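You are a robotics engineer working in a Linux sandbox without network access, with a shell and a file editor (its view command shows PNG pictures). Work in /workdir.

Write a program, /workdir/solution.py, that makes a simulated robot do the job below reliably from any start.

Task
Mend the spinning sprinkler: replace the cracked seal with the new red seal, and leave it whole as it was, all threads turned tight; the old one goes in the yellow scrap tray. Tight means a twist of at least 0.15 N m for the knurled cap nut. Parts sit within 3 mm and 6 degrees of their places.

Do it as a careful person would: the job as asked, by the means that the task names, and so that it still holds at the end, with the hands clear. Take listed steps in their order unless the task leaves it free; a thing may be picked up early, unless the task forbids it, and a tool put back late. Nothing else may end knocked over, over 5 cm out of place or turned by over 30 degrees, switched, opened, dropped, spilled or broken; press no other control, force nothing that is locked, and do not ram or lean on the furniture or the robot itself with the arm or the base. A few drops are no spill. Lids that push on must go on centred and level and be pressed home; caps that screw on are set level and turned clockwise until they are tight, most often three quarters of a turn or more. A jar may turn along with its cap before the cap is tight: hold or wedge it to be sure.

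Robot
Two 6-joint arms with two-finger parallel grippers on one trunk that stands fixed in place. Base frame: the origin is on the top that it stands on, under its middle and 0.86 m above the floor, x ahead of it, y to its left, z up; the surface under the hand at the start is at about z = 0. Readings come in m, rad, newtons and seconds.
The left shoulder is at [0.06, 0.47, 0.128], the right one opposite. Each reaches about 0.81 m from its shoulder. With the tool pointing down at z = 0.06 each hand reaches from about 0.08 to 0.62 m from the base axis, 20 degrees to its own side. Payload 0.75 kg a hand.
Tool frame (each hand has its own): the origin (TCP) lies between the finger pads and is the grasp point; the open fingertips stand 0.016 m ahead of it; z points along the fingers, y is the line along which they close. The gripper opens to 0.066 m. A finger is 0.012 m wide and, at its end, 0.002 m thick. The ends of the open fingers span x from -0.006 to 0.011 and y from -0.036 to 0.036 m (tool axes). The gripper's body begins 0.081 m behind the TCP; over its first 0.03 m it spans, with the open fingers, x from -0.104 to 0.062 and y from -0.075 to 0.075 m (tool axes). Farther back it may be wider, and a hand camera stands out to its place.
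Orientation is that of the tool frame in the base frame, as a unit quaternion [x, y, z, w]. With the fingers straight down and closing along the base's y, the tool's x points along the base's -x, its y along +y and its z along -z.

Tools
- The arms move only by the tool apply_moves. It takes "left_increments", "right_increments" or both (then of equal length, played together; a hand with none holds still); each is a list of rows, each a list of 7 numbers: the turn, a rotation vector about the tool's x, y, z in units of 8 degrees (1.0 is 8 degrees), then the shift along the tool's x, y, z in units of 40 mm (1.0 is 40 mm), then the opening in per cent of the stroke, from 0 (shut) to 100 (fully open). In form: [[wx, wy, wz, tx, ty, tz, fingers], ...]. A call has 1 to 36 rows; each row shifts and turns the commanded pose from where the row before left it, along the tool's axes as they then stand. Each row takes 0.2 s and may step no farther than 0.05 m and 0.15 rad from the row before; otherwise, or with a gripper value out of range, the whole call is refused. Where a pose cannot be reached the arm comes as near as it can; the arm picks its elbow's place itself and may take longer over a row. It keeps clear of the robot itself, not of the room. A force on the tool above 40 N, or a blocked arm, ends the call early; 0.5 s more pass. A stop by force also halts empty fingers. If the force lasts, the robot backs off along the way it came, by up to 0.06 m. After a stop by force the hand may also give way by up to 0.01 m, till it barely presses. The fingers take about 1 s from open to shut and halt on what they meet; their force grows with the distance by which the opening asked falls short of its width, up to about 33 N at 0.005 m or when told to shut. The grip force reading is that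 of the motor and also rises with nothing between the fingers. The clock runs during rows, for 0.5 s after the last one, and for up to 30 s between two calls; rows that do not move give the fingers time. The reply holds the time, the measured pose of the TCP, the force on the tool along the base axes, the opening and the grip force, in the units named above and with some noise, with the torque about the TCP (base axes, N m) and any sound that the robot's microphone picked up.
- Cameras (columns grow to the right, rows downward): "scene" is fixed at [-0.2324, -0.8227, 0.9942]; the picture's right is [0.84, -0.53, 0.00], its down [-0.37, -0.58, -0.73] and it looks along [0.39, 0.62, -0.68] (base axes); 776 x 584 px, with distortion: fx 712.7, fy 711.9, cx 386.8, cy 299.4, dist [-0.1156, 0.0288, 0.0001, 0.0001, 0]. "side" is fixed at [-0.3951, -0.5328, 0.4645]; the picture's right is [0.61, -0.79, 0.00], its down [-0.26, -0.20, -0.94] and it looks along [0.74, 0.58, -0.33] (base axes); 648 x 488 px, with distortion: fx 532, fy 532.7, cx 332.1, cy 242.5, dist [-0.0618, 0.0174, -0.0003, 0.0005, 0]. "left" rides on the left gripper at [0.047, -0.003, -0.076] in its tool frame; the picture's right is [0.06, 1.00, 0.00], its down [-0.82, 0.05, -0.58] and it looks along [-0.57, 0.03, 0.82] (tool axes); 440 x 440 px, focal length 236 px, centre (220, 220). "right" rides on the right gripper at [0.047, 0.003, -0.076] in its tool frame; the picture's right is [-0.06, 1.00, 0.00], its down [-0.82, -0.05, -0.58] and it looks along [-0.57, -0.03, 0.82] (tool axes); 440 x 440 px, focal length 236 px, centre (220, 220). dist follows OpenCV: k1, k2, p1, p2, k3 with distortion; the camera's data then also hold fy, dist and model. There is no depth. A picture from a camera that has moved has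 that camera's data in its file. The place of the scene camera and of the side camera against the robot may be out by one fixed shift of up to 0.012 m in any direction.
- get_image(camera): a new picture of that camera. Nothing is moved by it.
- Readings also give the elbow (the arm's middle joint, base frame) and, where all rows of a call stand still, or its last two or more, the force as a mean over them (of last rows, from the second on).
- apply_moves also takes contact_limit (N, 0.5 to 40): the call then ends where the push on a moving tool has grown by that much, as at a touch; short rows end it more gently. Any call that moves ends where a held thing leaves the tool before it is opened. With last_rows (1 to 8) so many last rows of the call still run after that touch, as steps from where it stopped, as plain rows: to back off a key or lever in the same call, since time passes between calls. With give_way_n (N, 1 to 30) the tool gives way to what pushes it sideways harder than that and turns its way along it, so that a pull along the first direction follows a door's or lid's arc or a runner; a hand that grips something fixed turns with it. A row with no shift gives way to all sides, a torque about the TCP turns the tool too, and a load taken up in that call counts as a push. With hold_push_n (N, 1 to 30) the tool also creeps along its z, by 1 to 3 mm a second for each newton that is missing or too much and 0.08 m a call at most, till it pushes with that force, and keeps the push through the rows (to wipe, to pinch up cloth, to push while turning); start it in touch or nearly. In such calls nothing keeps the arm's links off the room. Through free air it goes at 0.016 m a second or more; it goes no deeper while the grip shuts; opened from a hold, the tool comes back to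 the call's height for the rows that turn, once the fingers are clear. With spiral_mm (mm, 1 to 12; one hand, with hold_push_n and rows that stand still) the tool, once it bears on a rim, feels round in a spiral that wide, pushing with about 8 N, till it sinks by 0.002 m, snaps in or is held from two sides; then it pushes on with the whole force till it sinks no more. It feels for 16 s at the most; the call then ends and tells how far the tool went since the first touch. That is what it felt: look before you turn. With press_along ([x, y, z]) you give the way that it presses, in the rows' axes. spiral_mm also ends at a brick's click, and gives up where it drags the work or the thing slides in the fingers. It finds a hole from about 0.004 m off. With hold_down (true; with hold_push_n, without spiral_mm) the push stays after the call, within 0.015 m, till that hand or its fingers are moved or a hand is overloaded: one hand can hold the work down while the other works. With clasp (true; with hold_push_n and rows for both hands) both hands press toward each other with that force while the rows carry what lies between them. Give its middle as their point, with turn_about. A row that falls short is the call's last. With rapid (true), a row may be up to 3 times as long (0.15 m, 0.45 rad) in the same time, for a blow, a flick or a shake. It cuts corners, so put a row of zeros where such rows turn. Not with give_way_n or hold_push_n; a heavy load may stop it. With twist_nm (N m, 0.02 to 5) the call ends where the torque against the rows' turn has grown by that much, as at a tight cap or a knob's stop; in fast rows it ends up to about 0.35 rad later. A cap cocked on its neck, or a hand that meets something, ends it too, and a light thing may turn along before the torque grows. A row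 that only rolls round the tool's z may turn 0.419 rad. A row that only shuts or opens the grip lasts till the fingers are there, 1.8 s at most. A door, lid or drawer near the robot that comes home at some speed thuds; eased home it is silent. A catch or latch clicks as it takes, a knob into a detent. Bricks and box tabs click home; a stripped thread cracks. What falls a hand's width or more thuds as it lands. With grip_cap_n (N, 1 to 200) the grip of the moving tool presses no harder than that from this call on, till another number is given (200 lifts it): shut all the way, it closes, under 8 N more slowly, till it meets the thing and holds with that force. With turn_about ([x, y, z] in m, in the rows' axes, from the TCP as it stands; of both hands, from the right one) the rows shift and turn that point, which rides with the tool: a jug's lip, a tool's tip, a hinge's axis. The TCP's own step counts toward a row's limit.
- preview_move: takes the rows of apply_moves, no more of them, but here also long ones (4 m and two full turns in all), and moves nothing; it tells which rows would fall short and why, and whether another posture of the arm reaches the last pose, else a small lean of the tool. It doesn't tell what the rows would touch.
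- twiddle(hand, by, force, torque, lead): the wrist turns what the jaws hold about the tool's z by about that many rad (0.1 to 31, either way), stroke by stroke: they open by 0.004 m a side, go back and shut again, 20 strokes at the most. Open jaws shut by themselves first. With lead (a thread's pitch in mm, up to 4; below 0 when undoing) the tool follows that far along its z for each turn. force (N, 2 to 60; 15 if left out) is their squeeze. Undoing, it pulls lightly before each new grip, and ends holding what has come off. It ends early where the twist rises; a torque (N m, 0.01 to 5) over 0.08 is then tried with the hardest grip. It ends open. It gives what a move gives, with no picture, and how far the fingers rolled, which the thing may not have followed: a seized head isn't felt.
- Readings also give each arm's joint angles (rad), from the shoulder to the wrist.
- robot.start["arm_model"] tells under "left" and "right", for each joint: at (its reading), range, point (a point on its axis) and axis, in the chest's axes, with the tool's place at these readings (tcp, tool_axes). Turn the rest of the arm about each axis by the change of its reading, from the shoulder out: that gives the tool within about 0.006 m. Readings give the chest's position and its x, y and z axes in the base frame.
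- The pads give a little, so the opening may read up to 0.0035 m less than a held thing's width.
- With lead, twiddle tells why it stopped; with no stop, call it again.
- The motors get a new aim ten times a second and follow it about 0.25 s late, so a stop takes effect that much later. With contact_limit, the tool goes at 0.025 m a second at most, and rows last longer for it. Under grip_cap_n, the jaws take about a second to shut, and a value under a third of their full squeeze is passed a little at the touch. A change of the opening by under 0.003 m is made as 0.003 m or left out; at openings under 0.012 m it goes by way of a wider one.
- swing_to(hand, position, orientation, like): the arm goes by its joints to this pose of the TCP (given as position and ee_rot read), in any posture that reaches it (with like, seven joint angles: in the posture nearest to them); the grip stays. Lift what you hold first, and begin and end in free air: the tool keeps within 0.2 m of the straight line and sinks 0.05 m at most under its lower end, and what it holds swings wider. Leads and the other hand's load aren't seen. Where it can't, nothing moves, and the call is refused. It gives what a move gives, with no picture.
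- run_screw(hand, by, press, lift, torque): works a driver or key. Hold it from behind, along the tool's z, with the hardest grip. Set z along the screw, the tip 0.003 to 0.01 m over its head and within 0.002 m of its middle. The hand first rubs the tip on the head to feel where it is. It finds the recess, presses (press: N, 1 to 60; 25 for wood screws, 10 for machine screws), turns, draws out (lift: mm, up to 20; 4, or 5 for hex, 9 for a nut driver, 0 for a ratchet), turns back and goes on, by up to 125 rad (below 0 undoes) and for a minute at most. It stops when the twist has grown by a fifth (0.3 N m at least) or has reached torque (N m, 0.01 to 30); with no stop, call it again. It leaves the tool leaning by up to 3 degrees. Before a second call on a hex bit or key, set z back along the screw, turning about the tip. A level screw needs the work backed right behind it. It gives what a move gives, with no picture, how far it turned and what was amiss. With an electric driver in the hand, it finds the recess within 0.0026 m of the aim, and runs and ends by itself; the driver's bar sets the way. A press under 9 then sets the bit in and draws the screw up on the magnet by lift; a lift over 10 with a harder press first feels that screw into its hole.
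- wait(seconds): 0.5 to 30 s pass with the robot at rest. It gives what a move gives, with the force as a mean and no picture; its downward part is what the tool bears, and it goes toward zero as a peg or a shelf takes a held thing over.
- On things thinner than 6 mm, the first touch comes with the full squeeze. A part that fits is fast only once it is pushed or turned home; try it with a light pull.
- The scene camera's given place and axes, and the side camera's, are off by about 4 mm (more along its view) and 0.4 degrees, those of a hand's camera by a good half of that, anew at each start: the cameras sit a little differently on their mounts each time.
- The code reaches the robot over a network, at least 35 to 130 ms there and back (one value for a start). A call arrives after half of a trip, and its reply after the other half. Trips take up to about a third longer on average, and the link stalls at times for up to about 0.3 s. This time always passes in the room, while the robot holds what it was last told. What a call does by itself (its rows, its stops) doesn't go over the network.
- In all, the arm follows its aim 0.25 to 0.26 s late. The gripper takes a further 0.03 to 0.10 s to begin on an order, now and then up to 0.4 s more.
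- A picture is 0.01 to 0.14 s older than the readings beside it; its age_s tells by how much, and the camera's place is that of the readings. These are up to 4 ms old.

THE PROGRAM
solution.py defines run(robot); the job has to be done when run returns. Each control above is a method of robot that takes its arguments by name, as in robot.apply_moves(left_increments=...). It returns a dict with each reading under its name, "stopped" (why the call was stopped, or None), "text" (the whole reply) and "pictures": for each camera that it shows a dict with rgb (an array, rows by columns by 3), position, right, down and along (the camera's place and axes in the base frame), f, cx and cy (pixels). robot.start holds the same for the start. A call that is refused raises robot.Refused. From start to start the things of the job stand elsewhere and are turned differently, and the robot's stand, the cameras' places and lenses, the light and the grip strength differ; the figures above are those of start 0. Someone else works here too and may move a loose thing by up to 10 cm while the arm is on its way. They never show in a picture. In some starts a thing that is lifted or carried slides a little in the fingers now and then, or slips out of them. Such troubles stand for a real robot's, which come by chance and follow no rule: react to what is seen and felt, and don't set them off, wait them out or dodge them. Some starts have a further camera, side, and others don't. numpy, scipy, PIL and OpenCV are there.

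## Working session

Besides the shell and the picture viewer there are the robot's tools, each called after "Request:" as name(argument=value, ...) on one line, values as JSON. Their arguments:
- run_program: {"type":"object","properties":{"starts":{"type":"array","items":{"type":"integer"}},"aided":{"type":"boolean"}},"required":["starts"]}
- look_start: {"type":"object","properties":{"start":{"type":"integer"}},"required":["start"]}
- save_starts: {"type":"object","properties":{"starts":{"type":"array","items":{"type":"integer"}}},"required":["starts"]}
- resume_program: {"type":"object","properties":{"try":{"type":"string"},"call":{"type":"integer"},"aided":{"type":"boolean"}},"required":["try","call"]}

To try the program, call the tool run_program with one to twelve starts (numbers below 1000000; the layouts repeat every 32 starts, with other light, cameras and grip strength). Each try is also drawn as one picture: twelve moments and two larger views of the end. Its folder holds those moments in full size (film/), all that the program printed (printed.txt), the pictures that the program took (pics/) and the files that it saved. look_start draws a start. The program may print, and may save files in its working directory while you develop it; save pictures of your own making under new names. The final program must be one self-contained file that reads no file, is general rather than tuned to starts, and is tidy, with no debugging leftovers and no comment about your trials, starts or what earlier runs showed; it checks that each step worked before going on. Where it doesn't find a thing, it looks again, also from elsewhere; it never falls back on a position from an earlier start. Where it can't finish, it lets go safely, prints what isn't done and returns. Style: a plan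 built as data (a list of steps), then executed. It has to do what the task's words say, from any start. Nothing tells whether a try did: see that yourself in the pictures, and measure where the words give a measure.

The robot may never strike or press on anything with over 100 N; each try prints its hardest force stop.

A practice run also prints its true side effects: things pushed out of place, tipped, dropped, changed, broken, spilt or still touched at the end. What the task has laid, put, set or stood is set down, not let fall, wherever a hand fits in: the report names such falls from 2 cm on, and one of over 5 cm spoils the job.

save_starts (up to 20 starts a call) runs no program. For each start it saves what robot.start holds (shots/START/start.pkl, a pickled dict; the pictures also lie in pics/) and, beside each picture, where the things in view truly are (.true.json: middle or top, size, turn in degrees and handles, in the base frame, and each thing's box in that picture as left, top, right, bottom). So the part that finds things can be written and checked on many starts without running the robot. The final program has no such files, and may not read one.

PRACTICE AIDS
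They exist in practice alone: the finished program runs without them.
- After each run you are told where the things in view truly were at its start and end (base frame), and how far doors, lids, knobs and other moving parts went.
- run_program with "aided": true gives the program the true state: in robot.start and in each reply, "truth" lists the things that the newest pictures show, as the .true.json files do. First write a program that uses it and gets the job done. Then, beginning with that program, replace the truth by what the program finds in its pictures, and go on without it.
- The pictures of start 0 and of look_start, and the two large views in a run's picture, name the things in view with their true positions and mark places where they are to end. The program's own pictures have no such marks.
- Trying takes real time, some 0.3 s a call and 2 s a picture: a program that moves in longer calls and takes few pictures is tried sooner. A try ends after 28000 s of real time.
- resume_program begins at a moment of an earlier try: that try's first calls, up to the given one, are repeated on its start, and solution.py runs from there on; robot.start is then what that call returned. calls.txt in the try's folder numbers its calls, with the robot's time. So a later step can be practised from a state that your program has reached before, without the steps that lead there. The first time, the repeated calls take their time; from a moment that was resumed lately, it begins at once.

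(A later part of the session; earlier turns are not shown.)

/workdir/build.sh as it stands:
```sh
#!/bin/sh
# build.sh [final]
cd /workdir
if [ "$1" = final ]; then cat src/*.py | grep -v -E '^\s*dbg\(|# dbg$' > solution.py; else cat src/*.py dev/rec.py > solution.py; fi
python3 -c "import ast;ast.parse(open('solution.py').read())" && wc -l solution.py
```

```bash
cd /workdir && ./build.sh && wc -l src/*.py && cat src/a_base.py src/d_arm.py
```

```text
1563 solution.py
  108 src/a_base.py
  299 src/b_vision.py
  131 src/c_parts.py
  285 src/d_arm.py
  700 src/e_job.py
 1523 total
"""Mend the spinning sprinkler: swap its cracked seal for the red one.

The arms' readings are too rough for the spindle's fit, so every part is
measured with a hand camera, by fitting its outline, just before it is touched
and again while it is held.  PLAN, at the end, lists the steps.
Lengths are in metres and angles in radians unless they are marked otherwise.
"""
from collections import namedtuple
from copy import copy

import cv2
import numpy as np
from scipy.spatial.transform import Rotation

MM = 0.001
DEG = np.pi / 180
UP = np.array([0.0, 0.0, 1.0])


# ------------------------------------------------------------------ geometry

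def turn(vector):
    return Rotation.from_rotvec(vector).as_matrix()


def turn_vector(matrix):
    return Rotation.from_matrix(matrix).as_rotvec()


def axes_matrix(*axes):
    u, _, v = np.linalg.svd(np.column_stack(axes))
    return u @ v


def length(v):
    return np.linalg.norm(v, axis=-1)


def unit(v):
    return v / np.maximum(length(v), 1e-12)[..., None]


def wrap(angle, period=2 * np.pi):
    return (angle + period / 2) % period - period / 2


def bearing(v):
    return np.arctan2(v[1], v[0])


def level(angle):
    """The level unit vectors with these bearings."""
    return np.stack([np.cos(angle), np.sin(angle), np.zeros_like(angle)], -1)


def at_height(point, z):
    return np.array([point[0], point[1], z])


def apart(a, b):
    """Distance as seen from above."""
    return length(np.asarray(a)[..., :2] - np.asarray(b)[..., :2])


def angle_between(a, b):
    return np.arctan2(length(np.cross(a, b)), a @ b)


def swing(a, b):
    """The shortest rotation that takes direction a to direction b."""
    return turn(unit(np.cross(a, b)) * angle_between(a, b))


class Pose:
    """A frame with its origin p and its axes as the columns of R."""

    def __init__(self, p, R=None):
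        self.p = np.array(p, float)
        self.R = np.eye(3) if R is None else R

    def __matmul__(self, other):
        return Pose(self.apply(other.p), self.R @ other.R)

    def apply(self, points):
        return points @ self.R.T + self.p

    def inverse(self):
        return Pose(-self.p @ self.R, self.R.T)

    def nudged(self, step):
        """Shifted by step[:3] and turned by step[3:], in its own axes."""
        return self @ Pose(step[:3], turn(step[3:]))

    def shifted(self, offset):
        return Pose(self.p + offset, self.R)

    def step_to(self, other):
        return np.r_[(other.p - self.p) @ self.R, turn_vector(self.R.T @ other.R)]

    @property
    def axis(self):
        return self.R[:, 2]

    @property
    def tilt(self):
        return angle_between(self.axis, UP)


# ---------------------------------------------------------------------- arms

class Setback(Exception):
    """A step did not work out this time."""


class Chain:
    """Kinematics of one arm's six joints."""

    JOINTS = [0, 1, 3, 4, 5, 6]

    def __init__(self, model, chest):
        self.tool = Pose(np.add(model["tcp"], chest), axes_matrix(*model["tool_axes"]))
        self.points = np.array(model["point"])[self.JOINTS] + chest
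        axes = unit(np.array(model["axis"])[self.JOINTS])
        self.signs = np.sign([axes[0] @ UP, 1, 1, 1, 1, axes[5] @ self.tool.axis])
        self.axes = axes * self.signs[:, None]
        self.zero = self.angles(model["at"])

    def angles(self, readings):
        """Readings as angles, with waist and roll counted the same way on both arms."""
        return np.array(readings)[self.JOINTS] * self.signs

    def forward(self, joints):
        """The tool's pose and the Jacobian."""
        link, axes, points = Pose(np.zeros(3)), [], []
        turns = turn(self.axes * (joints - self.zero)[:, None])
        for axis, point, rotation in zip(self.axes, self.points, turns):
            axes.append(link.R @ axis)
            points.append(link.apply(point))
            link = link @ Pose(point - rotation @ point, rotation)
        tool = link @ self.tool
        return tool, np.hstack([np.cross(axes, tool.p - np.array(points)), axes]).T

    def solve(self, goal, joints):
        joints = np.array(joints, float)
        for _ in range(40):
            tool, jacobian = self.forward(joints)
            miss = np.r_[goal.p - tool.p, turn_vector(goal.R @ tool.R.T)]
            if np.abs(miss).max() < 1e-5:
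                break
            step = np.linalg.solve(jacobian.T @ jacobian + 1e-5 * np.eye(6), jacobian.T @ miss)
            joints += step * min(1, 0.4 / np.abs(step).max())
            joints[2] = max(joints[2], 0.3)
        return joints


class Arm:
    """One arm with its gripper and camera.

    Poses are the readings corrected for the sag that the camera has measured.
    Each joint sticks until its command leads it by some slack, so moves are
    planned in joint space with that lead added.
    """

    NOT_WORTH_REVERSING = np.array([0.5, 5.0, 2.0, 1.0, 1.0, 5.0]) * 1e-3
    WRIST = 0.2
    STRETCH = 0.599
    EASY_STRETCH = 0.572
    STROKE = 0.066
    ROLL = 2.8

    def __init__(self, robot, hand):
        self.robot, self.hand, self.reply = robot, hand, robot.start
        self.chain = Chain(robot.start["arm_model"][hand], robot.start["chest position"])
        self.shoulder = self.chain.points[1]
        self.side = side = np.sign(self.shoulder[1])
        self.mount = Pose((0.047, -0.0028 * side, -0.0755), axes_matrix(
            (0.0599 * side, 0.9982, 0), (-0.8165, 0.049 * side, -0.5752),
            (-0.5742, 0.0345 * side, 0.818)))
        self.mount_error = np.zeros(3)
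        self.album = []
        self.sag = np.eye(3)
        self.floor = 0.0
        self.lead = np.zeros(6)
        self.opening = self.STROKE

    def read(self, name):
        return np.array(self.reply[f"{self.hand}_{name}"], float)

    def azimuth(self, point):
        return bearing(point - self.shoulder)

    def sag_at(self, point):
        waist = turn(UP * self.azimuth(point))
        return waist @ self.sag @ waist.T

    def corrected(self, pose):
        return Pose(pose.p, self.sag_at(pose.p) @ pose.R)

    @property
    def tool(self):
        turned = Rotation.from_quat(self.read("ee_rot")).as_matrix()
        return self.corrected(Pose(self.read("position"), turned))

    @property
    def heading(self):
        return bearing(self.tool.R[:, 1]) - np.pi / 2

    @property
    def width(self):
        return float(self.read("width"))

    @property
    def joints(self):
        """The joint angles, sharpened with the finer reading of the tool's place."""
        joints = self.chain.angles(self.read("joint angles"))
        tool, jacobian = self.chain.forward(joints)
        shift = jacobian[:3]
        return joints + shift.T @ np.linalg.solve(shift @ shift.T + 1e-3 * np.eye(3),
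                                                  self.read("position") - tool.p)

    # Seeing

    def look(self):
        picture = self.robot.get_image(camera=self.hand)["pictures"][self.hand]
        if self.width > self.STROKE - MM and len(self.album) < 6:
            self.album.append(picture["rgb"])
            self.find_mount(picture)
        return self.view(picture)

    def view(self, picture):
        camera = Pose(picture["position"],
                      axes_matrix(picture["right"], picture["down"], picture["along"]))
        tool = self.corrected(camera @ self.mount.inverse())
        view = View(picture, tool @ self.mount.shifted(self.mount_error), tool)
        for side in (1, -1):
            Finger(side, self.width).cover(view.hidden, view, tool)
        return view

    def find_mount(self, picture):
        """Measure how the camera sits from where the open fingers appear."""
        tool = Pose(np.zeros(3))
        view = View({**picture, "rgb": np.mean(self.album, 0)}, self.mount, tool)
        fingers = [Finger(side, self.width) for side in (1, -1)]
        self.mount_error = -match(view, fingers, tool, leeway(2.5)).pose.p

    def straighten(self, view, upright):
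        """Learn the sag from an upright thing's apparent pose; returns its true place."""
        fix, pivot = swing(upright.axis, UP), view.tool.p
        waist = turn(UP * self.azimuth(pivot))
        self.sag = waist.T @ fix @ waist @ self.sag
        change = Pose(pivot - fix @ pivot, fix)
        view.pose, view.tool = change @ view.pose, change @ view.tool
        return change.apply(upright.p)

    # Reaching

    def stretch(self, pose):
        return length(pose.p - self.WRIST * pose.axis - self.shoulder)

    def reaches(self, pose):
        roll = wrap(bearing(pose.R[:, 1]) - np.pi / 2 - self.azimuth(pose.p - self.WRIST * pose.axis))
        return 0.2 < self.stretch(pose) < self.STRETCH and abs(roll) < 165 * DEG

    def within_reach(self, pose):
        """The pose, drawn level toward the shoulder as far as the arm needs."""
        wrist = pose.p - self.WRIST * pose.axis - self.shoulder
        excess = length(wrist[:2]) - np.sqrt(self.STRETCH ** 2 - wrist[2] ** 2)
        return pose.shifted(-level(bearing(wrist)) * max(excess, 0))

    def solve(self, goal):
        """Joint angles for a pose, with the wrist's roll inside its range."""
        goal = Pose(goal.p, self.sag_at(goal.p).T @ goal.R)
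        joints = self.joints
        joints[5] += turn_vector(self.tool.R.T @ goal.R)[2]
        joints = self.chain.solve(goal, joints)
        joints[5] = np.clip(wrap(joints[5]), -3, 3)
        return joints

    # Moving

    def softness(self, joints):
        """Each joint's slack and droop; the shoulder's grow with its load."""
        tool = self.chain.forward(joints)[0]
        lever = apart(tool.p - self.WRIST * tool.axis, self.shoulder)
        return np.array([[2.3, 4 + 33 * lever, 6.3, 1.7, 3.5, 2.5], [0, 48 * lever, 6.5, 0, 0, 0]]) * 1e-3

    def play(self, steps, **options):
        rows = [[*map(float, np.r_[step[3:] / (8 * DEG), step[:3] / 0.04]),
                 100 * self.opening / self.STROKE] for step in steps]
        for first in range(0, len(rows), 36):
            self.reply = self.robot.apply_moves(
                **{f"{self.hand}_increments": rows[first:first + 36]}, **options)
            if self.reply["stopped"]:
                self.lead = self.softness(self.joints).min(0)
                break
        return self.reply["stopped"]

    def follow(self, path, touching=False):
        """Play a joint path.  In touch, lead beyond the slack is a push and is remembered."""
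        lead, last = self.lead, path[0]
        commands = [last + lead - self.softness(last)[1]]
        for joints in path[1:]:
            slack, droop = self.softness(joints)
            moving = np.abs(joints - last) > 3e-4
            wanted = np.where(moving, np.sign(joints - last) * slack, np.clip(lead, -slack, slack))
            if len(commands) == 1 and (wanted * lead < -2e-5).any():
                commands += [commands[0] + (wanted - lead) * part for part in (0.5, 1)]
            lead, last = wanted, np.where(moving, joints, last)
            commands.append(joints + lead - droop)
        poses = [self.chain.forward(command)[0] for command in commands]
        if self.play([a.step_to(b) for a, b in zip(poses, poses[1:] + poses[-1:])]):
            raise Setback(f"the {self.hand} arm was stopped: {self.reply['stopped']}")
        short = np.abs(path[-1] - path[0])[:3].max() < 0.08
        self.lead = lead + (path[-1] - self.joints) * (short or touching)
        if not touching:
            self.lead = np.clip(self.lead, -slack, slack)

    def move(self, goal, pace=0.025, touching=False):
        """Go to a pose along a straight line."""
        start, end = self.joints, self.solve(goal)
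        a, b = self.chain.forward(start)[0], self.chain.forward(end)[0]
        swivel = abs((end - start)[5] - (end - start)[0])
        count = int(max(length(b.p - a.p) / pace, (swivel + angle_between(a.axis, b.axis)) / 0.12)) + 1
        path = [start]
        for part in np.arange(1, count + 1) / count:
            joints = start + part * (end - start)
            between = Pose(a.p + part * (b.p - a.p), self.chain.forward(joints)[0].R)
            path.append(self.chain.solve(between, joints))
        self.follow(path, touching)

    def nudge(self, goal, touching=False):
        """A short, exact move that spares joints which would have to reverse for little."""
        start = self.joints
        change = self.solve(goal) - start
        cost = self.chain.forward(start)[1] / np.array([0.2, 0.2, 1.5, 5, 5, 20])[:, None]
        free, step = np.ones(6, bool), change
        for _ in range(3):
            free &= (step * self.lead >= 0) | (np.abs(step) > self.NOT_WORTH_REVERSING)
            step = np.linalg.lstsq(cost * free, cost @ change, rcond=1e-6)[0]
        count = int(np.abs(step).max() / 0.015) + 1
        self.follow([start + step * i / count for i in range(count + 1)], touching)

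    def settle(self, goal, within=0.5 * MM, height=1.5 * MM):
        """Nudge until the readings agree with a pose."""
        for _ in range(6):
            tool = self.tool
            if (apart(tool.p, goal.p) < within and abs(tool.p[2] - goal.p[2]) < height
                    and angle_between(tool.axis, goal.axis) < 0.6 * DEG):
                break
            self.nudge(goal)

    def creep(self, goal, step, lag=3.5 * MM, push=26):
        """Go straight up or down to a pose; gives up (False) at that lag or push (N)."""
        start = self.tool.p[2]
        way, count = np.sign(goal.p[2] - start), int(abs(goal.p[2] - start) / step) + 1
        for height in np.linspace(start, goal.p[2], count + 1)[1:]:
            self.nudge(Pose(at_height(goal.p, height), goal.R), touching=True)
            dbg('   creep', (self.tool.p - at_height(goal.p, height)) / MM, round(self.tool.p[2] / MM, 1), self.read('wrist_force'), self.read('moment'))
            if way * (height - self.tool.p[2]) > lag or -way * self.read("wrist_force")[2] > push:
                return False
        return True

    def ease(self):
        """Stop pushing."""
        self.follow([self.joints] * 2)

    def travel(self, goal, clear):
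        """Go to a pose by rising to a clear height, crossing and sinking."""
        tool, goal = self.tool, self.within_reach(goal)
        if apart(tool.p, goal.p) > 0.02:
            for stop in (tool, goal):
                if stop.p[2] < clear - 5 * MM:
                    self.move(self.within_reach(Pose(at_height(stop.p, clear), stop.R)))
        self.move(goal)

    def roll(self, to, advance=0.0, pace=0.35, **options):
        """Turn the wrist alone to an angle; returns the angle turned and any stop."""
        start = self.joints[5]
        count = int(abs(to - start) / pace) + 1
        stop = self.play([np.array([0, 0, advance, 0, 0, to - start]) / count] * count, **options)
        return self.joints[5] - start, stop

    def grip(self, opening):
        if opening != self.opening or abs(self.width - opening) > 2 * MM:
            self.opening = opening
            self.play([np.zeros(6)] * 2)


def pointing_down(point, heading, lean=0.0):
    """A tool pose whose camera faces the heading, with the fingers leaning that way."""
    return Pose(point, turn(UP * heading) @ turn((0, np.pi - lean, 0)))
```

```bash
cd /workdir && cat src/e_job.py
```

```text
# ------------------------------------------------------------------- the job

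CRUISE = 0.235
POST = np.array([-0.015, 0.0, 0.0])
MIDDLE = np.array([0.15, 0.0, 0.0])
WIDE, AJAR = 0.046, 0.038
TWIST = 0.22
THIRD = 2 * np.pi / 3
BACK, FORTH = -25 * DEG, 40 * DEG

# The corners of the gripper's body and of the wrist, in the tool frame.
HAND = np.array([[-104, 0, -85], [-90, 50, -85], [-90, -50, -85], [-20, 80, -85], [-20, -80, -85],
                 [60, 40, -85], [60, -40, -85], [50, 0, -200], [-50, 0, -200]]) * MM

# Where a hand looks over the table from: bearing from its shoulder toward the
# middle (degrees), distance, height and lean (degrees).  It rests at the first.
LOOKOUTS = [(20, 0.22, 0.30, 0), (75, 0.22, 0.28, -10), (52, 0.30, 0.29, 0), (105, 0.24, 0.29, -10),
            (75, 0.40, 0.26, 0), (52, 0.46, 0.26, 0), (135, 0.24, 0.30, 0)]


class Job:
    """What is known of the things, and the skills that the plan is made of."""

    def __init__(self, robot):
        self.arms = [Arm(robot, hand) for hand in ("left", "right")]
        self.places = {SPRINKLER: MIDDLE}
        self.bulky = np.zeros((0, 3))
        self.stack = [OLD_SEAL, ROTOR, NUT]
        self.rise = 0.0          # how far above its seat the topmost part of the stack is
        self.held = None
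        self.grasp = None        # the held part's pose in the tool frame
        self.lean = 0.0          # how the fingers were meant to lean against it
        self.rotor_home = None   # which way one arm of the rotor pointed at first
        self.rotor_mark = 0.0    # which way that arm points now
        self.decoys = []         # places where a closer look showed nothing
        self.snag = None         # a heading in which the fingers did not get down
        self.troubled = False

    # Getting about

    def go_to_lookout(self, index):
        angle, distance, height, lean = LOOKOUTS[index]
        angle *= -self.arm.side * DEG
        point = at_height(self.arm.shoulder + distance * level(angle), height)
        self.arm.travel(pointing_down(point, angle, lean * DEG), 0.28)

    def use(self, arm):
        if arm is not self.arm:
            self.go_to_lookout(0)
            self.arm = arm

    def use_arm_for(self, *places):
        def effort(arm):
            return max(0.46, *apart(places, arm.shoulder)) - 0.01 * (arm is self.arm)
        self.use(min(self.arms, key=effort))

    def travel(self, goal):
        """Cross to a pose above the sprinkler's height and wide of the robot's post."""
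        arm, start = self.arm, self.arm.tool
        way = start.p + np.linspace(0, 1, 21)[:, None] * (goal.p - start.p)
        clear = arm.floor + CRUISE + 0.085 * (self.gap_to_bulky(way).min() < 0.01)
        gaps = apart(way, POST)
        if gaps.min() < min(0.19, gaps[0], gaps[-1]) - 5 * MM:
            corner = POST + 0.19 * level(bearing(way[gaps.argmin()] - POST))
            arm.travel(Pose(at_height(corner, clear), start.R), clear)
        arm.travel(goal, clear)

    def look_at(self, place, back=0.03, aside=0.0):
        heading = self.arm.azimuth(place)
        point = place - back * level(heading) + aside * level(heading + np.pi / 2)
        self.travel(pointing_down(at_height(point, self.arm.floor + CRUISE), heading))
        return self.arm.look()

    def gap_to_bulky(self, points):
        return apart(points[..., None, :], self.bulky).min(-1, initial=1)

    def headings(self, place):
        """The headings that the wrist allows at a place, the easiest first."""
        return self.arm.azimuth(place) + np.array(sorted(range(-150, 151, 2), key=abs)) * DEG

    def roomiest(self, place, stances):
        """The first (heading, lean, ...) that keeps the hand off tall things, and its gap."""
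        arm = self.arm
        tools = [pointing_down(place + UP * 0.02, *stance[:2]) for stance in stances]
        hand = np.array([tool.apply(HAND) for tool in tools])
        sprinkler = SPRINKLER.room if ROTOR in self.stack else 0.02
        gaps = np.minimum.reduce([apart(hand, POST) - 0.04, self.gap_to_bulky(hand) - 0.01,
                                  apart(hand, arm.shoulder) - 0.09,
                                  apart(hand, self.places[SPRINKLER]) - sprinkler]).min(1)
        gaps -= [not arm.reaches(tool) for tool in tools]
        best = np.argmax(gaps >= min(gaps.max(), 0.035))
        dbg('stance', np.array(stances[best], float) / DEG - np.eye(len(stances[0]))[0] * arm.azimuth(place) / DEG, round(gaps[best], 3))
        return stances[best], gaps[best]

    def heading_at(self, place):
        return self.roomiest(place, [(heading, self.lean) for heading in self.headings(place)])[0][0]

    def stance_for(self, part, pose):
        """The heading and lean for picking a part up, and the lean for setting it down again.

        The last is None where the part can go straight on.  Otherwise it is first
        stood up, or brought to where there is more room.
        """
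        place = place_of(pose)
        headings, lean = self.headings(place), self.lean_for(part, place)
        if is_lying(pose):
            along = bearing(pose.axis)
            direct = [(along, BACK, FORTH), (along + np.pi, FORTH, BACK)]
            others = [(along + k * np.pi / 2, lean, lean) for lean in (0, FORTH) for k in range(4)]
        elif part is ROTOR:
            wanted = self.heading_over_spindle() + self.rotor_mark - self.rotor_home
            misses = np.abs(wrap(headings - wanted, THIRD)) + 0.2 * np.abs(wrap(headings - wanted))
            direct = [(headings[misses.argmin()], lean, None)]
            others = [(heading, lean, lean) for heading in headings]
        else:
            direct = [(heading, lean, None) for heading in headings]
            others = [(heading, FORTH, FORTH) for heading in headings]
        for stances in (direct, direct + others):
            clear = [stance for stance in stances
                     if self.snag is None or abs(wrap(stance[0] - self.snag, np.pi)) > 55 * DEG]
            stance, gap = self.roomiest(place, clear or stances)
            if clear and gap > 0:
                break
        return stance

    def heading_over_spindle(self):
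        """A heading from which no rotor arm lies in line with the spindle."""
        headings = self.headings(self.places[SPRINKLER])
        return headings[np.argmax(np.abs(wrap(headings - self.rotor_home, THIRD / 2)) > 22 * DEG)]

    def lean_for(self, part, *places):
        """The least lean of the fingers that reaches over the spindle and to the places."""
        def stretch(lean):
            return max(Arm.EASY_STRETCH, *(arm.stretch(pointing_down(point, arm.azimuth(point), lean))
                                           for point in (top, *places)))
        arm = self.arm
        top = at_height(self.places[SPRINKLER], arm.floor + SPINDLE_TOP + part.hold + 0.02)
        return min(np.arange(0, 21, 4) * DEG, key=stretch)

    def parking(self, part):
        """A free place on the table, with room for the hand, near the sprinkler."""
        taken = {thing: place for thing, place in self.places.items() if thing is not part}
        if part is NUT and ROTOR in self.stack:
            taken[ROTOR] = self.parking(ROTOR)
        grid = floor_grid(MIDDLE, 0.5, 0.01).reshape(-1, 3)
        grid = grid[(np.abs(grid[:, 0] - 0.13) < 0.215) & (np.abs(grid[:, 1]) < 0.46)
                    & (np.abs(apart(grid, self.arm.shoulder) - 0.36) < 0.14)]
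        room = max(part.room, 0.04)
        gaps = [self.gap_to_bulky(grid) - max(room, 0.08), apart(grid, POST) - max(room, 0.09) - 0.06,
                apart(grid, self.arm.shoulder) - room - 0.1, apart(grid, self.places[SPRINKLER]) - 0.22]
        gaps += [apart(grid, place) - thing.room - room for thing, place in taken.items()]
        merit = np.minimum(np.min(gaps, 0), 0.035) - 0.03 * apart(grid, self.places[SPRINKLER])
        dbg('parking', part.name, grid[merit.argmax()], np.array(gaps)[:, merit.argmax()])
        return at_height(grid[merit.argmax()], self.arm.floor)

    # Finding things

    def find_sprinkler(self, view, span, doubt, shape=None):
        """Fit the sprinkler, whose uprightness also shows the arm's sag (doubt, in degrees)."""
        arm, fits = self.arm, []
        shape = shape or ASSEMBLY[self.stack[-1] if self.stack else None]
        near = at_height(self.places[SPRINKLER], arm.floor)
        for _, place in spot(view, SPRINKLER.patch, near, span, 2):
            ray = unit(place - view.pose.p)
            cov = leeway(6, 0, ray * (5 + 6 * doubt))
            foot = Pose(fit(view, [FOOT], Pose(place), cov + leeway(0, doubt),
                            seek(view, [FOOT], Pose(place), cov)).pose.p)
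            fits.append(fit(view, shape, foot, leeway(6, doubt),
                            seek(view, shape, foot, leeway(0, doubt, ray * doubt))))
        best = best_of(fits)
        if best is None or best.support < 0.48 or best.seen < 0.3:
            dbg('no sprinkler', best and best[1:])
            return None
        self.places[SPRINKLER] = base = arm.straighten(view, best.pose)
        dbg('sight', arm.hand, base / MM, best.pose.axis[:2] / DEG, np.array(best[1:]))
        arm.floor = base[2]
        return base

    def sight(self, view, doubt, shape=None):
        """Where the middle of the sprinkler's foot stands."""
        base = self.find_sprinkler(view, 0.15, doubt, shape)
        if base is None:
            raise Setback("the sprinkler cannot be made out")
        return base

    def find(self, view, thing, span):
        """The pose of a thing on the table near its last place, or None."""
        def is_plausible(place):
            return self.gap_to_bulky(place) > 0.01 and not (
                roaming and any(apart(place, decoy) < 0.03 for decoy in self.decoys))
        near, roaming = at_height(self.places.get(thing, MIDDLE), self.arm.floor), span > 0.2
        places = [near] if thing in (TRAY, ROTOR) and not roaming else []
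        places += [place for _, place in spot(view, thing.patch, near, span, 8) if is_plausible(place)]
        lookalikes = [self.places[other] for other in (SPRINKLER, ROTOR)
                      if other in self.places and thing not in (TRAY, ROTOR)]
        pose, merit = None, 0.6 if roaming else 0.45
        cracks = spot_cracks(view, near, span) if thing is OLD_SEAL else None
        if cracks is not None and is_plausible(cracks):
            pose, merit = Pose(cracks), 0.8
        for place in places:
            found = posture(view, thing, place)
            support = found.support - 0.2 * any(apart(place, other) < 0.125 for other in lookalikes)
            dbg('  candidate', place[:2] / MM, np.array(found[1:]), view.hue(thing.shape[0], found.pose), int(found.pose.tilt / DEG))
            if support > merit and found.seen > 0.55 and thing.has_its_hue(view, found.pose):
                pose, merit = found.pose, support
            if merit > 0.8:
                break
        dbg('find', thing.name, np.array([merit]), pose and place_of(pose) / MM, pose and pose.axis[:2] / DEG)
        if pose:
            self.places[thing] = place_of(pose)
            if thing is ROTOR:
                self.follow_rotor(view, pose)
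        return pose

    def follow_rotor(self, view, pose):
        """Keep track of which way one and the same arm of the rotor points."""
        self.rotor_mark += wrap(rotor_bearing(view, pose) - self.rotor_mark, THIRD)

    def search(self, thing):
        """Look for a thing from every lookout of both arms."""
        for arm in sorted(self.arms, key=lambda other: other is not self.arm):
            self.use(arm)
            arm.grip(Arm.STROKE)
            for index in [*range(1, len(LOOKOUTS)), 0]:
                self.go_to_lookout(index)
                if self.find(arm.look(), thing, 0.45):
                    return
        raise Setback(f"the {thing.name} is nowhere to be seen")

    def locate(self, thing, *destinations):
        """Bring an arm that also reaches the destinations over a thing; returns its pose."""
        for attempt in range(4):
            before = self.places[thing]
            self.use_arm_for(before, *destinations)
            self.arm.grip(Arm.STROKE)
            pose = self.find(self.look_at(before), thing, 0.15)
            if pose is None:
                self.decoys += [before] * (attempt > 0)
                self.search(thing)
            elif apart(place_of(pose), before) < 0.04:
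                self.decoys = []
                return pose
        raise Setback(f"the {thing.name} cannot be made out")

    def survey(self):
        """Find the things, and the places where something bulky stands."""
        grid, views = floor_grid(MIDDLE, 0.6, 0.01), []
        for self.arm in self.arms:
            self.arm.grip(Arm.STROKE)
            self.go_to_lookout(0)
        for arm in self.arms:
            self.use(arm)
            pictures = [arm.look().picture]
            for index in range(1, len(LOOKOUTS)):
                self.go_to_lookout(index)
                view = arm.look()
                pictures.append(view.picture)
                if self.find_sprinkler(view, 0.4, 3.5) is not None:
                    break
            views += [arm.view(picture) for picture in pictures]
        if self.places[SPRINKLER] is MIDDLE:
            raise Setback("the sprinkler is nowhere to be seen")
        taken = np.uint8(~np.any([bare_table(view, grid) for view in views], 0))
        taken = cv2.morphologyEx(taken, cv2.MORPH_OPEN, np.ones((12, 12), np.uint8))
        self.bulky = grid[taken > 0]
        for thing in (TRAY, NEW_SEAL):
            if not any(self.find(view, thing, 0.4) for view in views):
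                self.search(thing)
        self.locate(TRAY)

    def is_on_spindle(self, view, part, expected, doubt):
        """Whether a part is seen on the spindle within doubt (mm) of a rise; notes its rise."""
        base = self.places[SPRINKLER]
        view = view.behind({NUT: [SEATED_HUB], ROTOR: [THREAD]}.get(part, [THREAD, SHAFT]), Pose(base))
        found = match(view, part.shape, Pose(base + UP * (part.seat + expected)),
                      leeway((0.3 + doubt / 30, 0.3 + doubt / 30, doubt), 0.7))
        dbg('on spindle', part.name, (found.pose.p - base - UP * part.seat) / MM, np.array(found[1:]))
        if found.support < 0.45 or found.seen < 0.25:
            return False
        self.rise = found.pose.p[2] - base[2] - part.seat
        return True

    def trace(self, part):
        """Find out whether a part that left the fingers is on the spindle."""
        if part in self.stack:
            self.stack.remove(part)
        self.places[part] = self.arm.tool.p
        self.arm.grip(WIDE)
        view = self.look_at(self.places[SPRINKLER])
        self.sight(view, 0.1, [FOOT])
        span = SPINDLE_TOP - part.seat
        if self.is_on_spindle(view, part, span / 2, span / MM / 2):
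            self.note_on_spindle(part)

    def note_on_spindle(self, part):
< truncated lines 297-363 >
...      return Pose(place_of(pose) + UP * gap, swing(UP, axis)) @ self.carrying(np.zeros(3), heading)
        arm = self.arm
        arm.grip(WIDE)
        heading, lean, release = self.stance_for(part, pose)
        self.plan_grasp(part, lean, is_lying(pose))
        for gap in (0.07, 0.03):
            self.travel(gripping(gap))
            before, pose = pose, self.find(arm.look(), part, 0.04)
            if pose is None or apart(place_of(pose), place_of(before)) > gap / 3:
                raise Setback(f"the {part.name} is no longer where it was")
            if is_lying(pose) or is_lying(before):
                heading, lean, release = self.stance_for(part, pose)
                self.plan_grasp(part, lean, is_lying(pose))
        arm.move(gripping(0.03), 0.01)
        self.snag = None if arm.creep(gripping(3 * MM), 5 * MM, 7 * MM, 18) else heading
        if self.snag is not None:
            raise Setback(f"the fingers do not get down beside the {part.name}")
        arm.settle(gripping(0), 0.8 * MM, 1.2 * MM)
        self.close_on(part)
        arm.move(arm.tool.shifted(UP * 0.03), 0.01)
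        if release is not None:
            self.plan_grasp(part, release, is_lying(pose))
        return release is None

    def pick_up(self, part, destination):
        """Take a part from the table in the grasp that its destination needs."""
        for _ in range(4):
            if self.lift(part, self.locate(part, destination)):
                self.check_grasp(0.42)
                return
            self.put_down(self.parking(part))
        raise Setback(f"the {part.name} cannot be stood up")

    def put_down(self, place):
        """Lower the held part until it stands, and let it go."""
        arm, part, heading = self.arm, self.held, self.heading_at(place)
        if part is ROTOR:
            self.rotor_mark += heading - arm.heading
        self.travel(self.carrying(place + UP * 0.04, heading))
        arm.move(self.carrying(place + UP * 0.012, heading), 0.01)
        if arm.creep(self.carrying(place - UP * 0.025, heading), 2 * MM, 4.5 * MM, 13):
            raise Setback(f"the {part.name} met no surface")
        self.places[part] = self.underside
        self.let_go(0.1)

    def grip_on_spindle(self, part, *destinations):
        """Grip a seal or the rotor where it sits; returns the hand's heading."""
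        self.use_arm_for(self.places[SPRINKLER], *destinations)
        arm = self.arm
        arm.grip(WIDE)
        view = self.look_at(self.places[SPRINKLER])
        base = self.sight(view, 1.5)
        if part is ROTOR:
            self.follow_rotor(view, Pose(base + UP * (part.seat + self.rise)))
            if self.rotor_home is None:
                self.rotor_home = self.rotor_mark
        heading = self.heading_over_spindle()
        self.plan_grasp(part, self.lean_for(part, *destinations))
        self.travel(self.carrying(base + UP * (0.175 - part.hold), heading))
        if apart(base, self.sight(arm.look(), 0.5)) > 0.01:
            raise Setback("the sprinkler is no longer where it was")
        place = self.places[SPRINKLER] + UP * (part.seat + self.rise)
        arm.move(self.carrying(place + UP * 8 * MM, heading), 0.012)
        arm.settle(self.carrying(place, heading), 0.7 * MM)
        self.close_on(part)
        return heading

    def grip_nut(self, roll):
        """Turn the open hand to a roll angle and grip the nut on the spindle's axis."""
        self.plan_grasp(NUT, 0)
        tool = self.arm.tool
        if self.held and angle_between(tool.axis, -UP) < 2 * DEG:
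            self.arm.grip(AJAR)
        else:
            self.let_go(0.2)
            self.use_arm_for(self.places[SPRINKLER])
            self.arm.grip(WIDE)
            base = self.sight(self.look_at(self.places[SPRINKLER]), 1.5)
            self.travel(self.carrying(base + UP * 0.175, self.arm.azimuth(base)))
        arm = self.arm
        arm.roll(roll)
        view = arm.look()
        base = self.sight(view, 0.3)
        if apart(base, arm.tool.p) > 0.02:
            raise Setback("the hand is not over the spindle")
        self.is_on_spindle(view, NUT, self.rise, 1.5)
        arm.settle(self.carrying(base + UP * (NUT.seat + self.rise), arm.heading), 0.7 * MM)
        self.close_on(NUT)

    # Taking the sprinkler apart

    def unscrew(self):
        """Undo the nut stroke by stroke until a light pull lifts it off."""
        undone = self.rise
        for _ in range(12):
            self.grip_nut(Arm.ROLL)
            arm = self.arm
            turned, _ = arm.roll(-Arm.ROLL, -2 * Arm.ROLL * PITCH)
            self.rise -= turned * PITCH
            undone -= turned * PITCH
            dbg('stroke', self.rise / MM, arm.read('moment'), arm.width)
            if undone > THREAD_LENGTH:
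                start = arm.tool
                if arm.creep(start.shifted(UP * 8 * MM), 2.5 * MM, 5 * MM, 15):
                    return arm.move(arm.within_reach(start.shifted(UP * 0.02)), 0.01)
                arm.nudge(start)
        raise Setback("the cap nut does not come off")

    def pull_off(self, part):
        heading = self.grip_on_spindle(part, *([self.places[TRAY]] if part is OLD_SEAL else []))
        self.arm.move(self.carrying(self.places[SPRINKLER] + UP * (SPINDLE_TOP + 0.015), heading), 5 * MM)

    def take_off(self, part):
        if part is NUT:
            self.unscrew()
        else:
            self.pull_off(part)
        self.stack.remove(part)
        self.rise = 0.0
        self.check_grasp()

    def set_aside(self, part):
        if part in self.stack:
            self.take_off(part)
        if self.held:
            self.put_down(self.parking(part))
            if self.find(self.arm.look(), part, 0.04):
                return
        self.locate(part)

    def is_in_tray(self, part):
        place = place_of(self.locate(part))
        return np.abs(self.locate(TRAY).inverse().apply(place)[:2]).max() < 0.05

    def scrap(self, part):
        if part in self.stack:
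            self.take_off(part)
        elif not self.held:
            if self.is_in_tray(part):
                return
            self.pick_up(part, self.places[TRAY])
        for height in (CRUISE, 0.13):
            before = self.places[TRAY]
            heading = self.heading_at(before)
            self.travel(pointing_down(at_height(before - 0.03 * level(heading), self.arm.floor + height), heading))
            if not self.find(self.check_grasp(), TRAY, 0.15):
                raise Setback("the scrap tray cannot be made out")
        if apart(self.places[TRAY], before) > 0.02:
            raise Setback("the scrap tray is no longer where it was")
        self.put_down(at_height(self.places[TRAY], self.arm.floor + 4 * MM))
        if not self.is_in_tray(part):
            raise Setback(f"the {part.name} is not in the tray")

    # Putting it together

    def line_up(self, part):
        """Fetch a part and hold it just over the spindle's tip; returns the hand's heading."""
        if not self.held:
            self.pick_up(part, self.places[SPRINKLER])
        arm, heading = self.arm, self.heading_over_spindle()
        base = at_height(self.places[SPRINKLER], arm.floor)
        self.travel(self.carrying(base + UP * (SPINDLE_TOP + 0.035) + 0.015 * level(heading), heading))
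        for gap, doubt in ((0.02, 1.5), (8 * MM, 0.3), (4 * MM, 0.15)):
            view = self.check_grasp()
            base = self.sight(view, doubt)
            if part is ROTOR and gap > 5 * MM:
                seen = rotor_bearing(view, view.tool @ self.grasp)
                heading = arm.heading + wrap(self.rotor_home - seen, THIRD)
                self.rotor_mark = self.rotor_home
            goal = self.carrying(base + UP * (SPINDLE_TOP + gap), heading)
            if gap > 0.01:
                arm.move(goal, 0.01)
            elif apart(goal.p, arm.tool.p) > 0.015:
                raise Setback("the sprinkler is no longer where it was")
            else:
                arm.settle(goal, 0.4 * MM if gap < 5 * MM else 1.5 * MM, 2 * MM)
            dbg('  lined', (arm.tool.p - goal.p) / MM)
        return heading

    def feel_in(self, goal, step, lag):
        """Sink to a pose, rubbing round in small circles wherever the part catches."""
        arm = self.arm
        while not arm.creep(goal, step, lag):
            caught = arm.tool.p[2]
            arm.look()  # dbg
            for index in range(18):
                offset = level(arm.heading + index * 1.1) * (0.8 + 0.12 * index) * MM
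                arm.nudge(Pose(at_height(goal.p + offset, caught - lag), goal.R), touching=True)
                dbg('   rub', offset[:2] / MM, (arm.tool.p - at_height(goal.p, caught)) / MM)
                if arm.tool.p[2] < caught - 1.8 * MM:
                    goal = Pose(at_height(arm.tool.p, goal.p[2]), goal.R)
                    break
            else:
                raise Setback(f"the {self.held.name} catches on the spindle")

    def slide_on(self, part):
        if part not in self.stack or self.rise > 2 * MM:
            heading = self.grip_on_spindle(part) if part in self.stack else self.line_up(part)
            arm, base = self.arm, self.places[SPRINKLER]
            for height, step, lag in ((SPINDLE_TOP - 0.02, 2, 4), (part.seat + 4 * MM, 5, 9)):
                if self.underside[2] > base[2] + height:
                    self.feel_in(self.carrying(base + UP * height, heading), step * MM, lag * MM)
                    base = at_height(self.underside, base[2])
            arm.creep(arm.tool.shifted(-UP * 0.02), 4 * MM, 9 * MM)
            self.note_on_spindle(part)
            self.rise = 0.0
        self.let_go(0.175)
        view = self.arm.look()
        self.sight(view, 0.5)
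        if not self.is_on_spindle(view, part, 0.0, 3):
            self.trace(part)
        if part not in self.stack or self.rise > 2 * MM:
            raise Setback(f"the {part.name} is not on its seat")

    def turn_rotor_home(self):
        """Leave the rotor's arms pointing as they did at first."""
        for _ in range(3):
            view = self.look_at(self.places[SPRINKLER])
            self.follow_rotor(view, Pose(self.sight(view, 1.0) + UP * ROTOR.seat))
            miss = wrap(self.rotor_home - self.rotor_mark, THIRD)
            dbg('rotor miss', miss / DEG)
            if abs(miss) < 2.5 * DEG:
                return
            self.grip_on_spindle(ROTOR)
            self.arm.nudge(self.carrying(self.underside, self.arm.heading + miss))
            self.let_go(0.175)

    def start_nut(self):
        """Set the nut on the thread and turn it backward a little, so that it lies level."""
        heading = self.line_up(NUT)
        arm, base = self.arm, self.places[SPRINKLER]
        arm.creep(self.carrying(base + UP * NUT.seat, heading), 2 * MM)
        rest = at_height(base, self.underside[2] - 2 * MM)
        dbg('nut rests', (rest[2] - base[2]) / MM + 2)
        arm.look()  # dbg
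        if not self.lean:
            for angle in (0.5, 1.0, 1.5):
                arm.move(self.carrying(rest, heading - angle), touching=True)
        arm.ease()
        self.note_on_spindle(NUT)
        self.rise = THREAD_LENGTH

    def screw_on(self):
        """Turn the nut down until it is low on the thread and a fresh grip turns it no farther."""
        if NUT not in self.stack:
            self.start_nut()
        jams = 0
        for stroke in range(15):
            self.grip_nut(-Arm.ROLL)
            turned, stop = self.arm.roll(Arm.ROLL, 2 * Arm.ROLL * PITCH, 0.2, twist_nm=TWIST)
            idling = stroke > 3 and self.rise > THREAD_LENGTH - MM
            self.rise -= turned * PITCH
            dbg('stroke', self.rise / MM, turned, stop, self.arm.read('moment'), self.arm.width)
            if "torque" in (stop or "") and turned < 0.8:
                if self.rise < THREAD_LENGTH / 2:
                    return self.let_go(0.2)
                jams += 1
            if idling or jams == 2:
                break
        self.take_off(NUT)
        raise Setback("the cap nut does not run down its thread")

    def inspect(self):
        self.use_arm_for(self.places[SPRINKLER])
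        self.arm.grip(Arm.STROKE)
        view = self.look_at(self.places[SPRINKLER], 0.02)
        self.sight(view, 1.0)
        if not self.is_on_spindle(view, NUT, 0.0, 3) or self.rise > THREAD_LENGTH / 2:
            raise Setback("the cap nut is not seen on its seat")

    def withdraw(self):
        if self.held:
            self.put_down(self.parking(self.held))
        self.go_to_lookout(0)

    # After a setback

    def recover(self, regrasp):
        """Get the hand clear and find out what has become of the part that it had."""
        arm, part = self.arm, self.held
        arm.ease()
        if part and self.is_holding() and not (part is NUT and NUT in self.stack):
            lift = max(arm.floor + SPINDLE_TOP + 0.02 - self.underside[2], 0)
            free = (apart(self.underside, self.places[SPRINKLER]) > 0.01
                    or arm.creep(arm.tool.shifted(UP * lift), 6 * MM, 0.014))
            if free and self.is_holding():
                if part in self.stack:
                    self.stack.remove(part)
                    self.rise = 0.0
                if regrasp:
                    self.put_down(self.parking(part))
                return
        self.let_go(0.2)
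        if part:
            self.trace(part)


Step = namedtuple("Step", "title skill arguments", defaults=[()])

PLAN = [
    Step("find the things", Job.survey),
    Step("unscrew the cap nut and set it aside", Job.set_aside, (NUT,)),
    Step("lift off the rotor and set it aside", Job.set_aside, (ROTOR,)),
    Step("put the cracked seal in the scrap tray", Job.scrap, (OLD_SEAL,)),
    Step("fit the red seal", Job.slide_on, (NEW_SEAL,)),
    Step("put the rotor back", Job.slide_on, (ROTOR,)),
    Step("turn the rotor as it was", Job.turn_rotor_home),
    Step("screw the cap nut tight", Job.screw_on),
    Step("look the sprinkler over", Job.inspect),
    Step("take the hands away", Job.withdraw),
]
ATTEMPTS = 6


def carry_out(job, step, refusal):
    """Try a step until it has worked.  Every second retry takes the part afresh."""
    for attempt in range(ATTEMPTS):
        dbg('=====', step.title, job.arm.reply['time_s'])
        try:
            if job.troubled:
                job.recover(regrasp=attempt % 2 == 0)
                job.troubled = False
            step.skill(job, *step.arguments)
            return True
        except (Setback, refusal) as trouble:
            print(f"{step.title}: {trouble}")
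            job.troubled = True
    return False


def run(robot):
    job = Job(robot)
    for index, step in enumerate(PLAN):
        if not carry_out(job, step, robot.Refused):
            carry_out(job, PLAN[-1], robot.Refused)
            print("Not done: " + "; ".join(step.title for step in PLAN[index:-1] or PLAN[-1:]))
            return
    print("The sprinkler is mended.")
```

```bash
cd /workdir && sed -n 292,368p src/e_job.py
```

```text
        span = SPINDLE_TOP - part.seat
        if self.is_on_spindle(view, part, span / 2, span / MM / 2):
            self.note_on_spindle(part)

    def note_on_spindle(self, part):
        self.places.pop(part, None)
        if part not in self.stack:
            self.stack.append(part)

    # Handling parts

    def plan_grasp(self, part, lean, rolled=False):
        """Choose where, in the tool frame, the part is to meet the table."""
        tool = pointing_down(np.zeros(3), 0, lean)
        ahead, height = (0.010, AXLE) if rolled else (0.015, part.hold - 0.015)
        pads = tool.apply(np.array([0.5 * MM if part is NUT else 2 * MM, 0, ahead]))
        self.grasp, self.lean = tool.inverse() @ Pose(pads - UP * height), lean

    def carrying(self, point, heading):
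        """The tool's pose when the part in its grasp stands upright on a point."""
        turned = pointing_down(point, heading).R
        turned = swing(turned @ self.grasp.axis, UP) @ turned
        return Pose(point - turned @ self.grasp.p, turned)

    @property
    def underside(self):
        """Where the middle of the held part's underside is."""
        return self.arm.tool.apply(self.grasp.p)

    def is_holding(self):
        return self.arm.opening == 0 and 0.023 < self.arm.width < 0.033

    def close_on(self, part):
        self.arm.grip(0)
        dbg('grip', part.name, self.arm.width, self.arm.read('grip_force'))
        self.held = part
        if not self.is_holding():
            raise Setback(f"the fingers missed the {part.name}")

    def check_grasp(self, certainty=0.0):
        """Measure how the held part sits; returns the view with that part masked out."""
        part = self.held
        if not self.is_holding():
            raise Setback(f"the {part.name} has slipped out")
        view = self.arm.look()
        expected = view.tool @ self.grasp
        snug = leeway(1.2, 1.0 if part is ROTOR else 0)
        found = best_of(method(view, part.shape, expected, snug) for method in (fit, match))
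        slid = match(view, part.shape, expected, leeway((4, 0.7, 4), (2, 8)))
        dbg('free', (view.tool.inverse() @ slid.pose).p / MM, (view.tool.inverse() @ slid.pose).axis[:2] / DEG, np.array(slid[1:]))
        if slid.support > max(found.support + 0.15, 0.6):
            found = slid
        dbg('held', part.name, (view.tool.inverse() @ found.pose).p / MM, (view.tool.inverse() @ found.pose).axis[:2] / DEG, np.array(found[1:]))
        if found.support < certainty:
            raise Setback(f"the {part.name} sits askew in the fingers")
        if found.support > 0.45:
            self.grasp = view.tool.inverse() @ found.pose
        return view.behind(part.shape, view.tool @ self.grasp)

    def let_go(self, height):
        """Open and rise straight to a height above the table."""
        arm = self.arm
        arm.ease()
        arm.grip(max(AJAR, arm.opening))
        self.held = None
        arm.move(Pose(at_height(arm.tool.p, max(arm.floor + height, arm.tool.p[2])), arm.tool.R), 0.015)

    def lift(self, part, pose):
        """Grip a part on the table and raise it; tells whether it can go on in this grasp."""
        def gripping(gap):
            axis = pose.axis if part is ROTOR and pose.tilt > 3 * DEG else UP
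            return Pose(place_of(pose) + UP * gap, swing(UP, axis)) @ self.carrying(np.zeros(3), heading)
        arm = self.arm
        arm.grip(WIDE)
        heading, lean, release = self.stance_for(part, pose)
        self.plan_grasp(part, lean, is_lying(pose))
        for gap in (0.07, 0.03):
```

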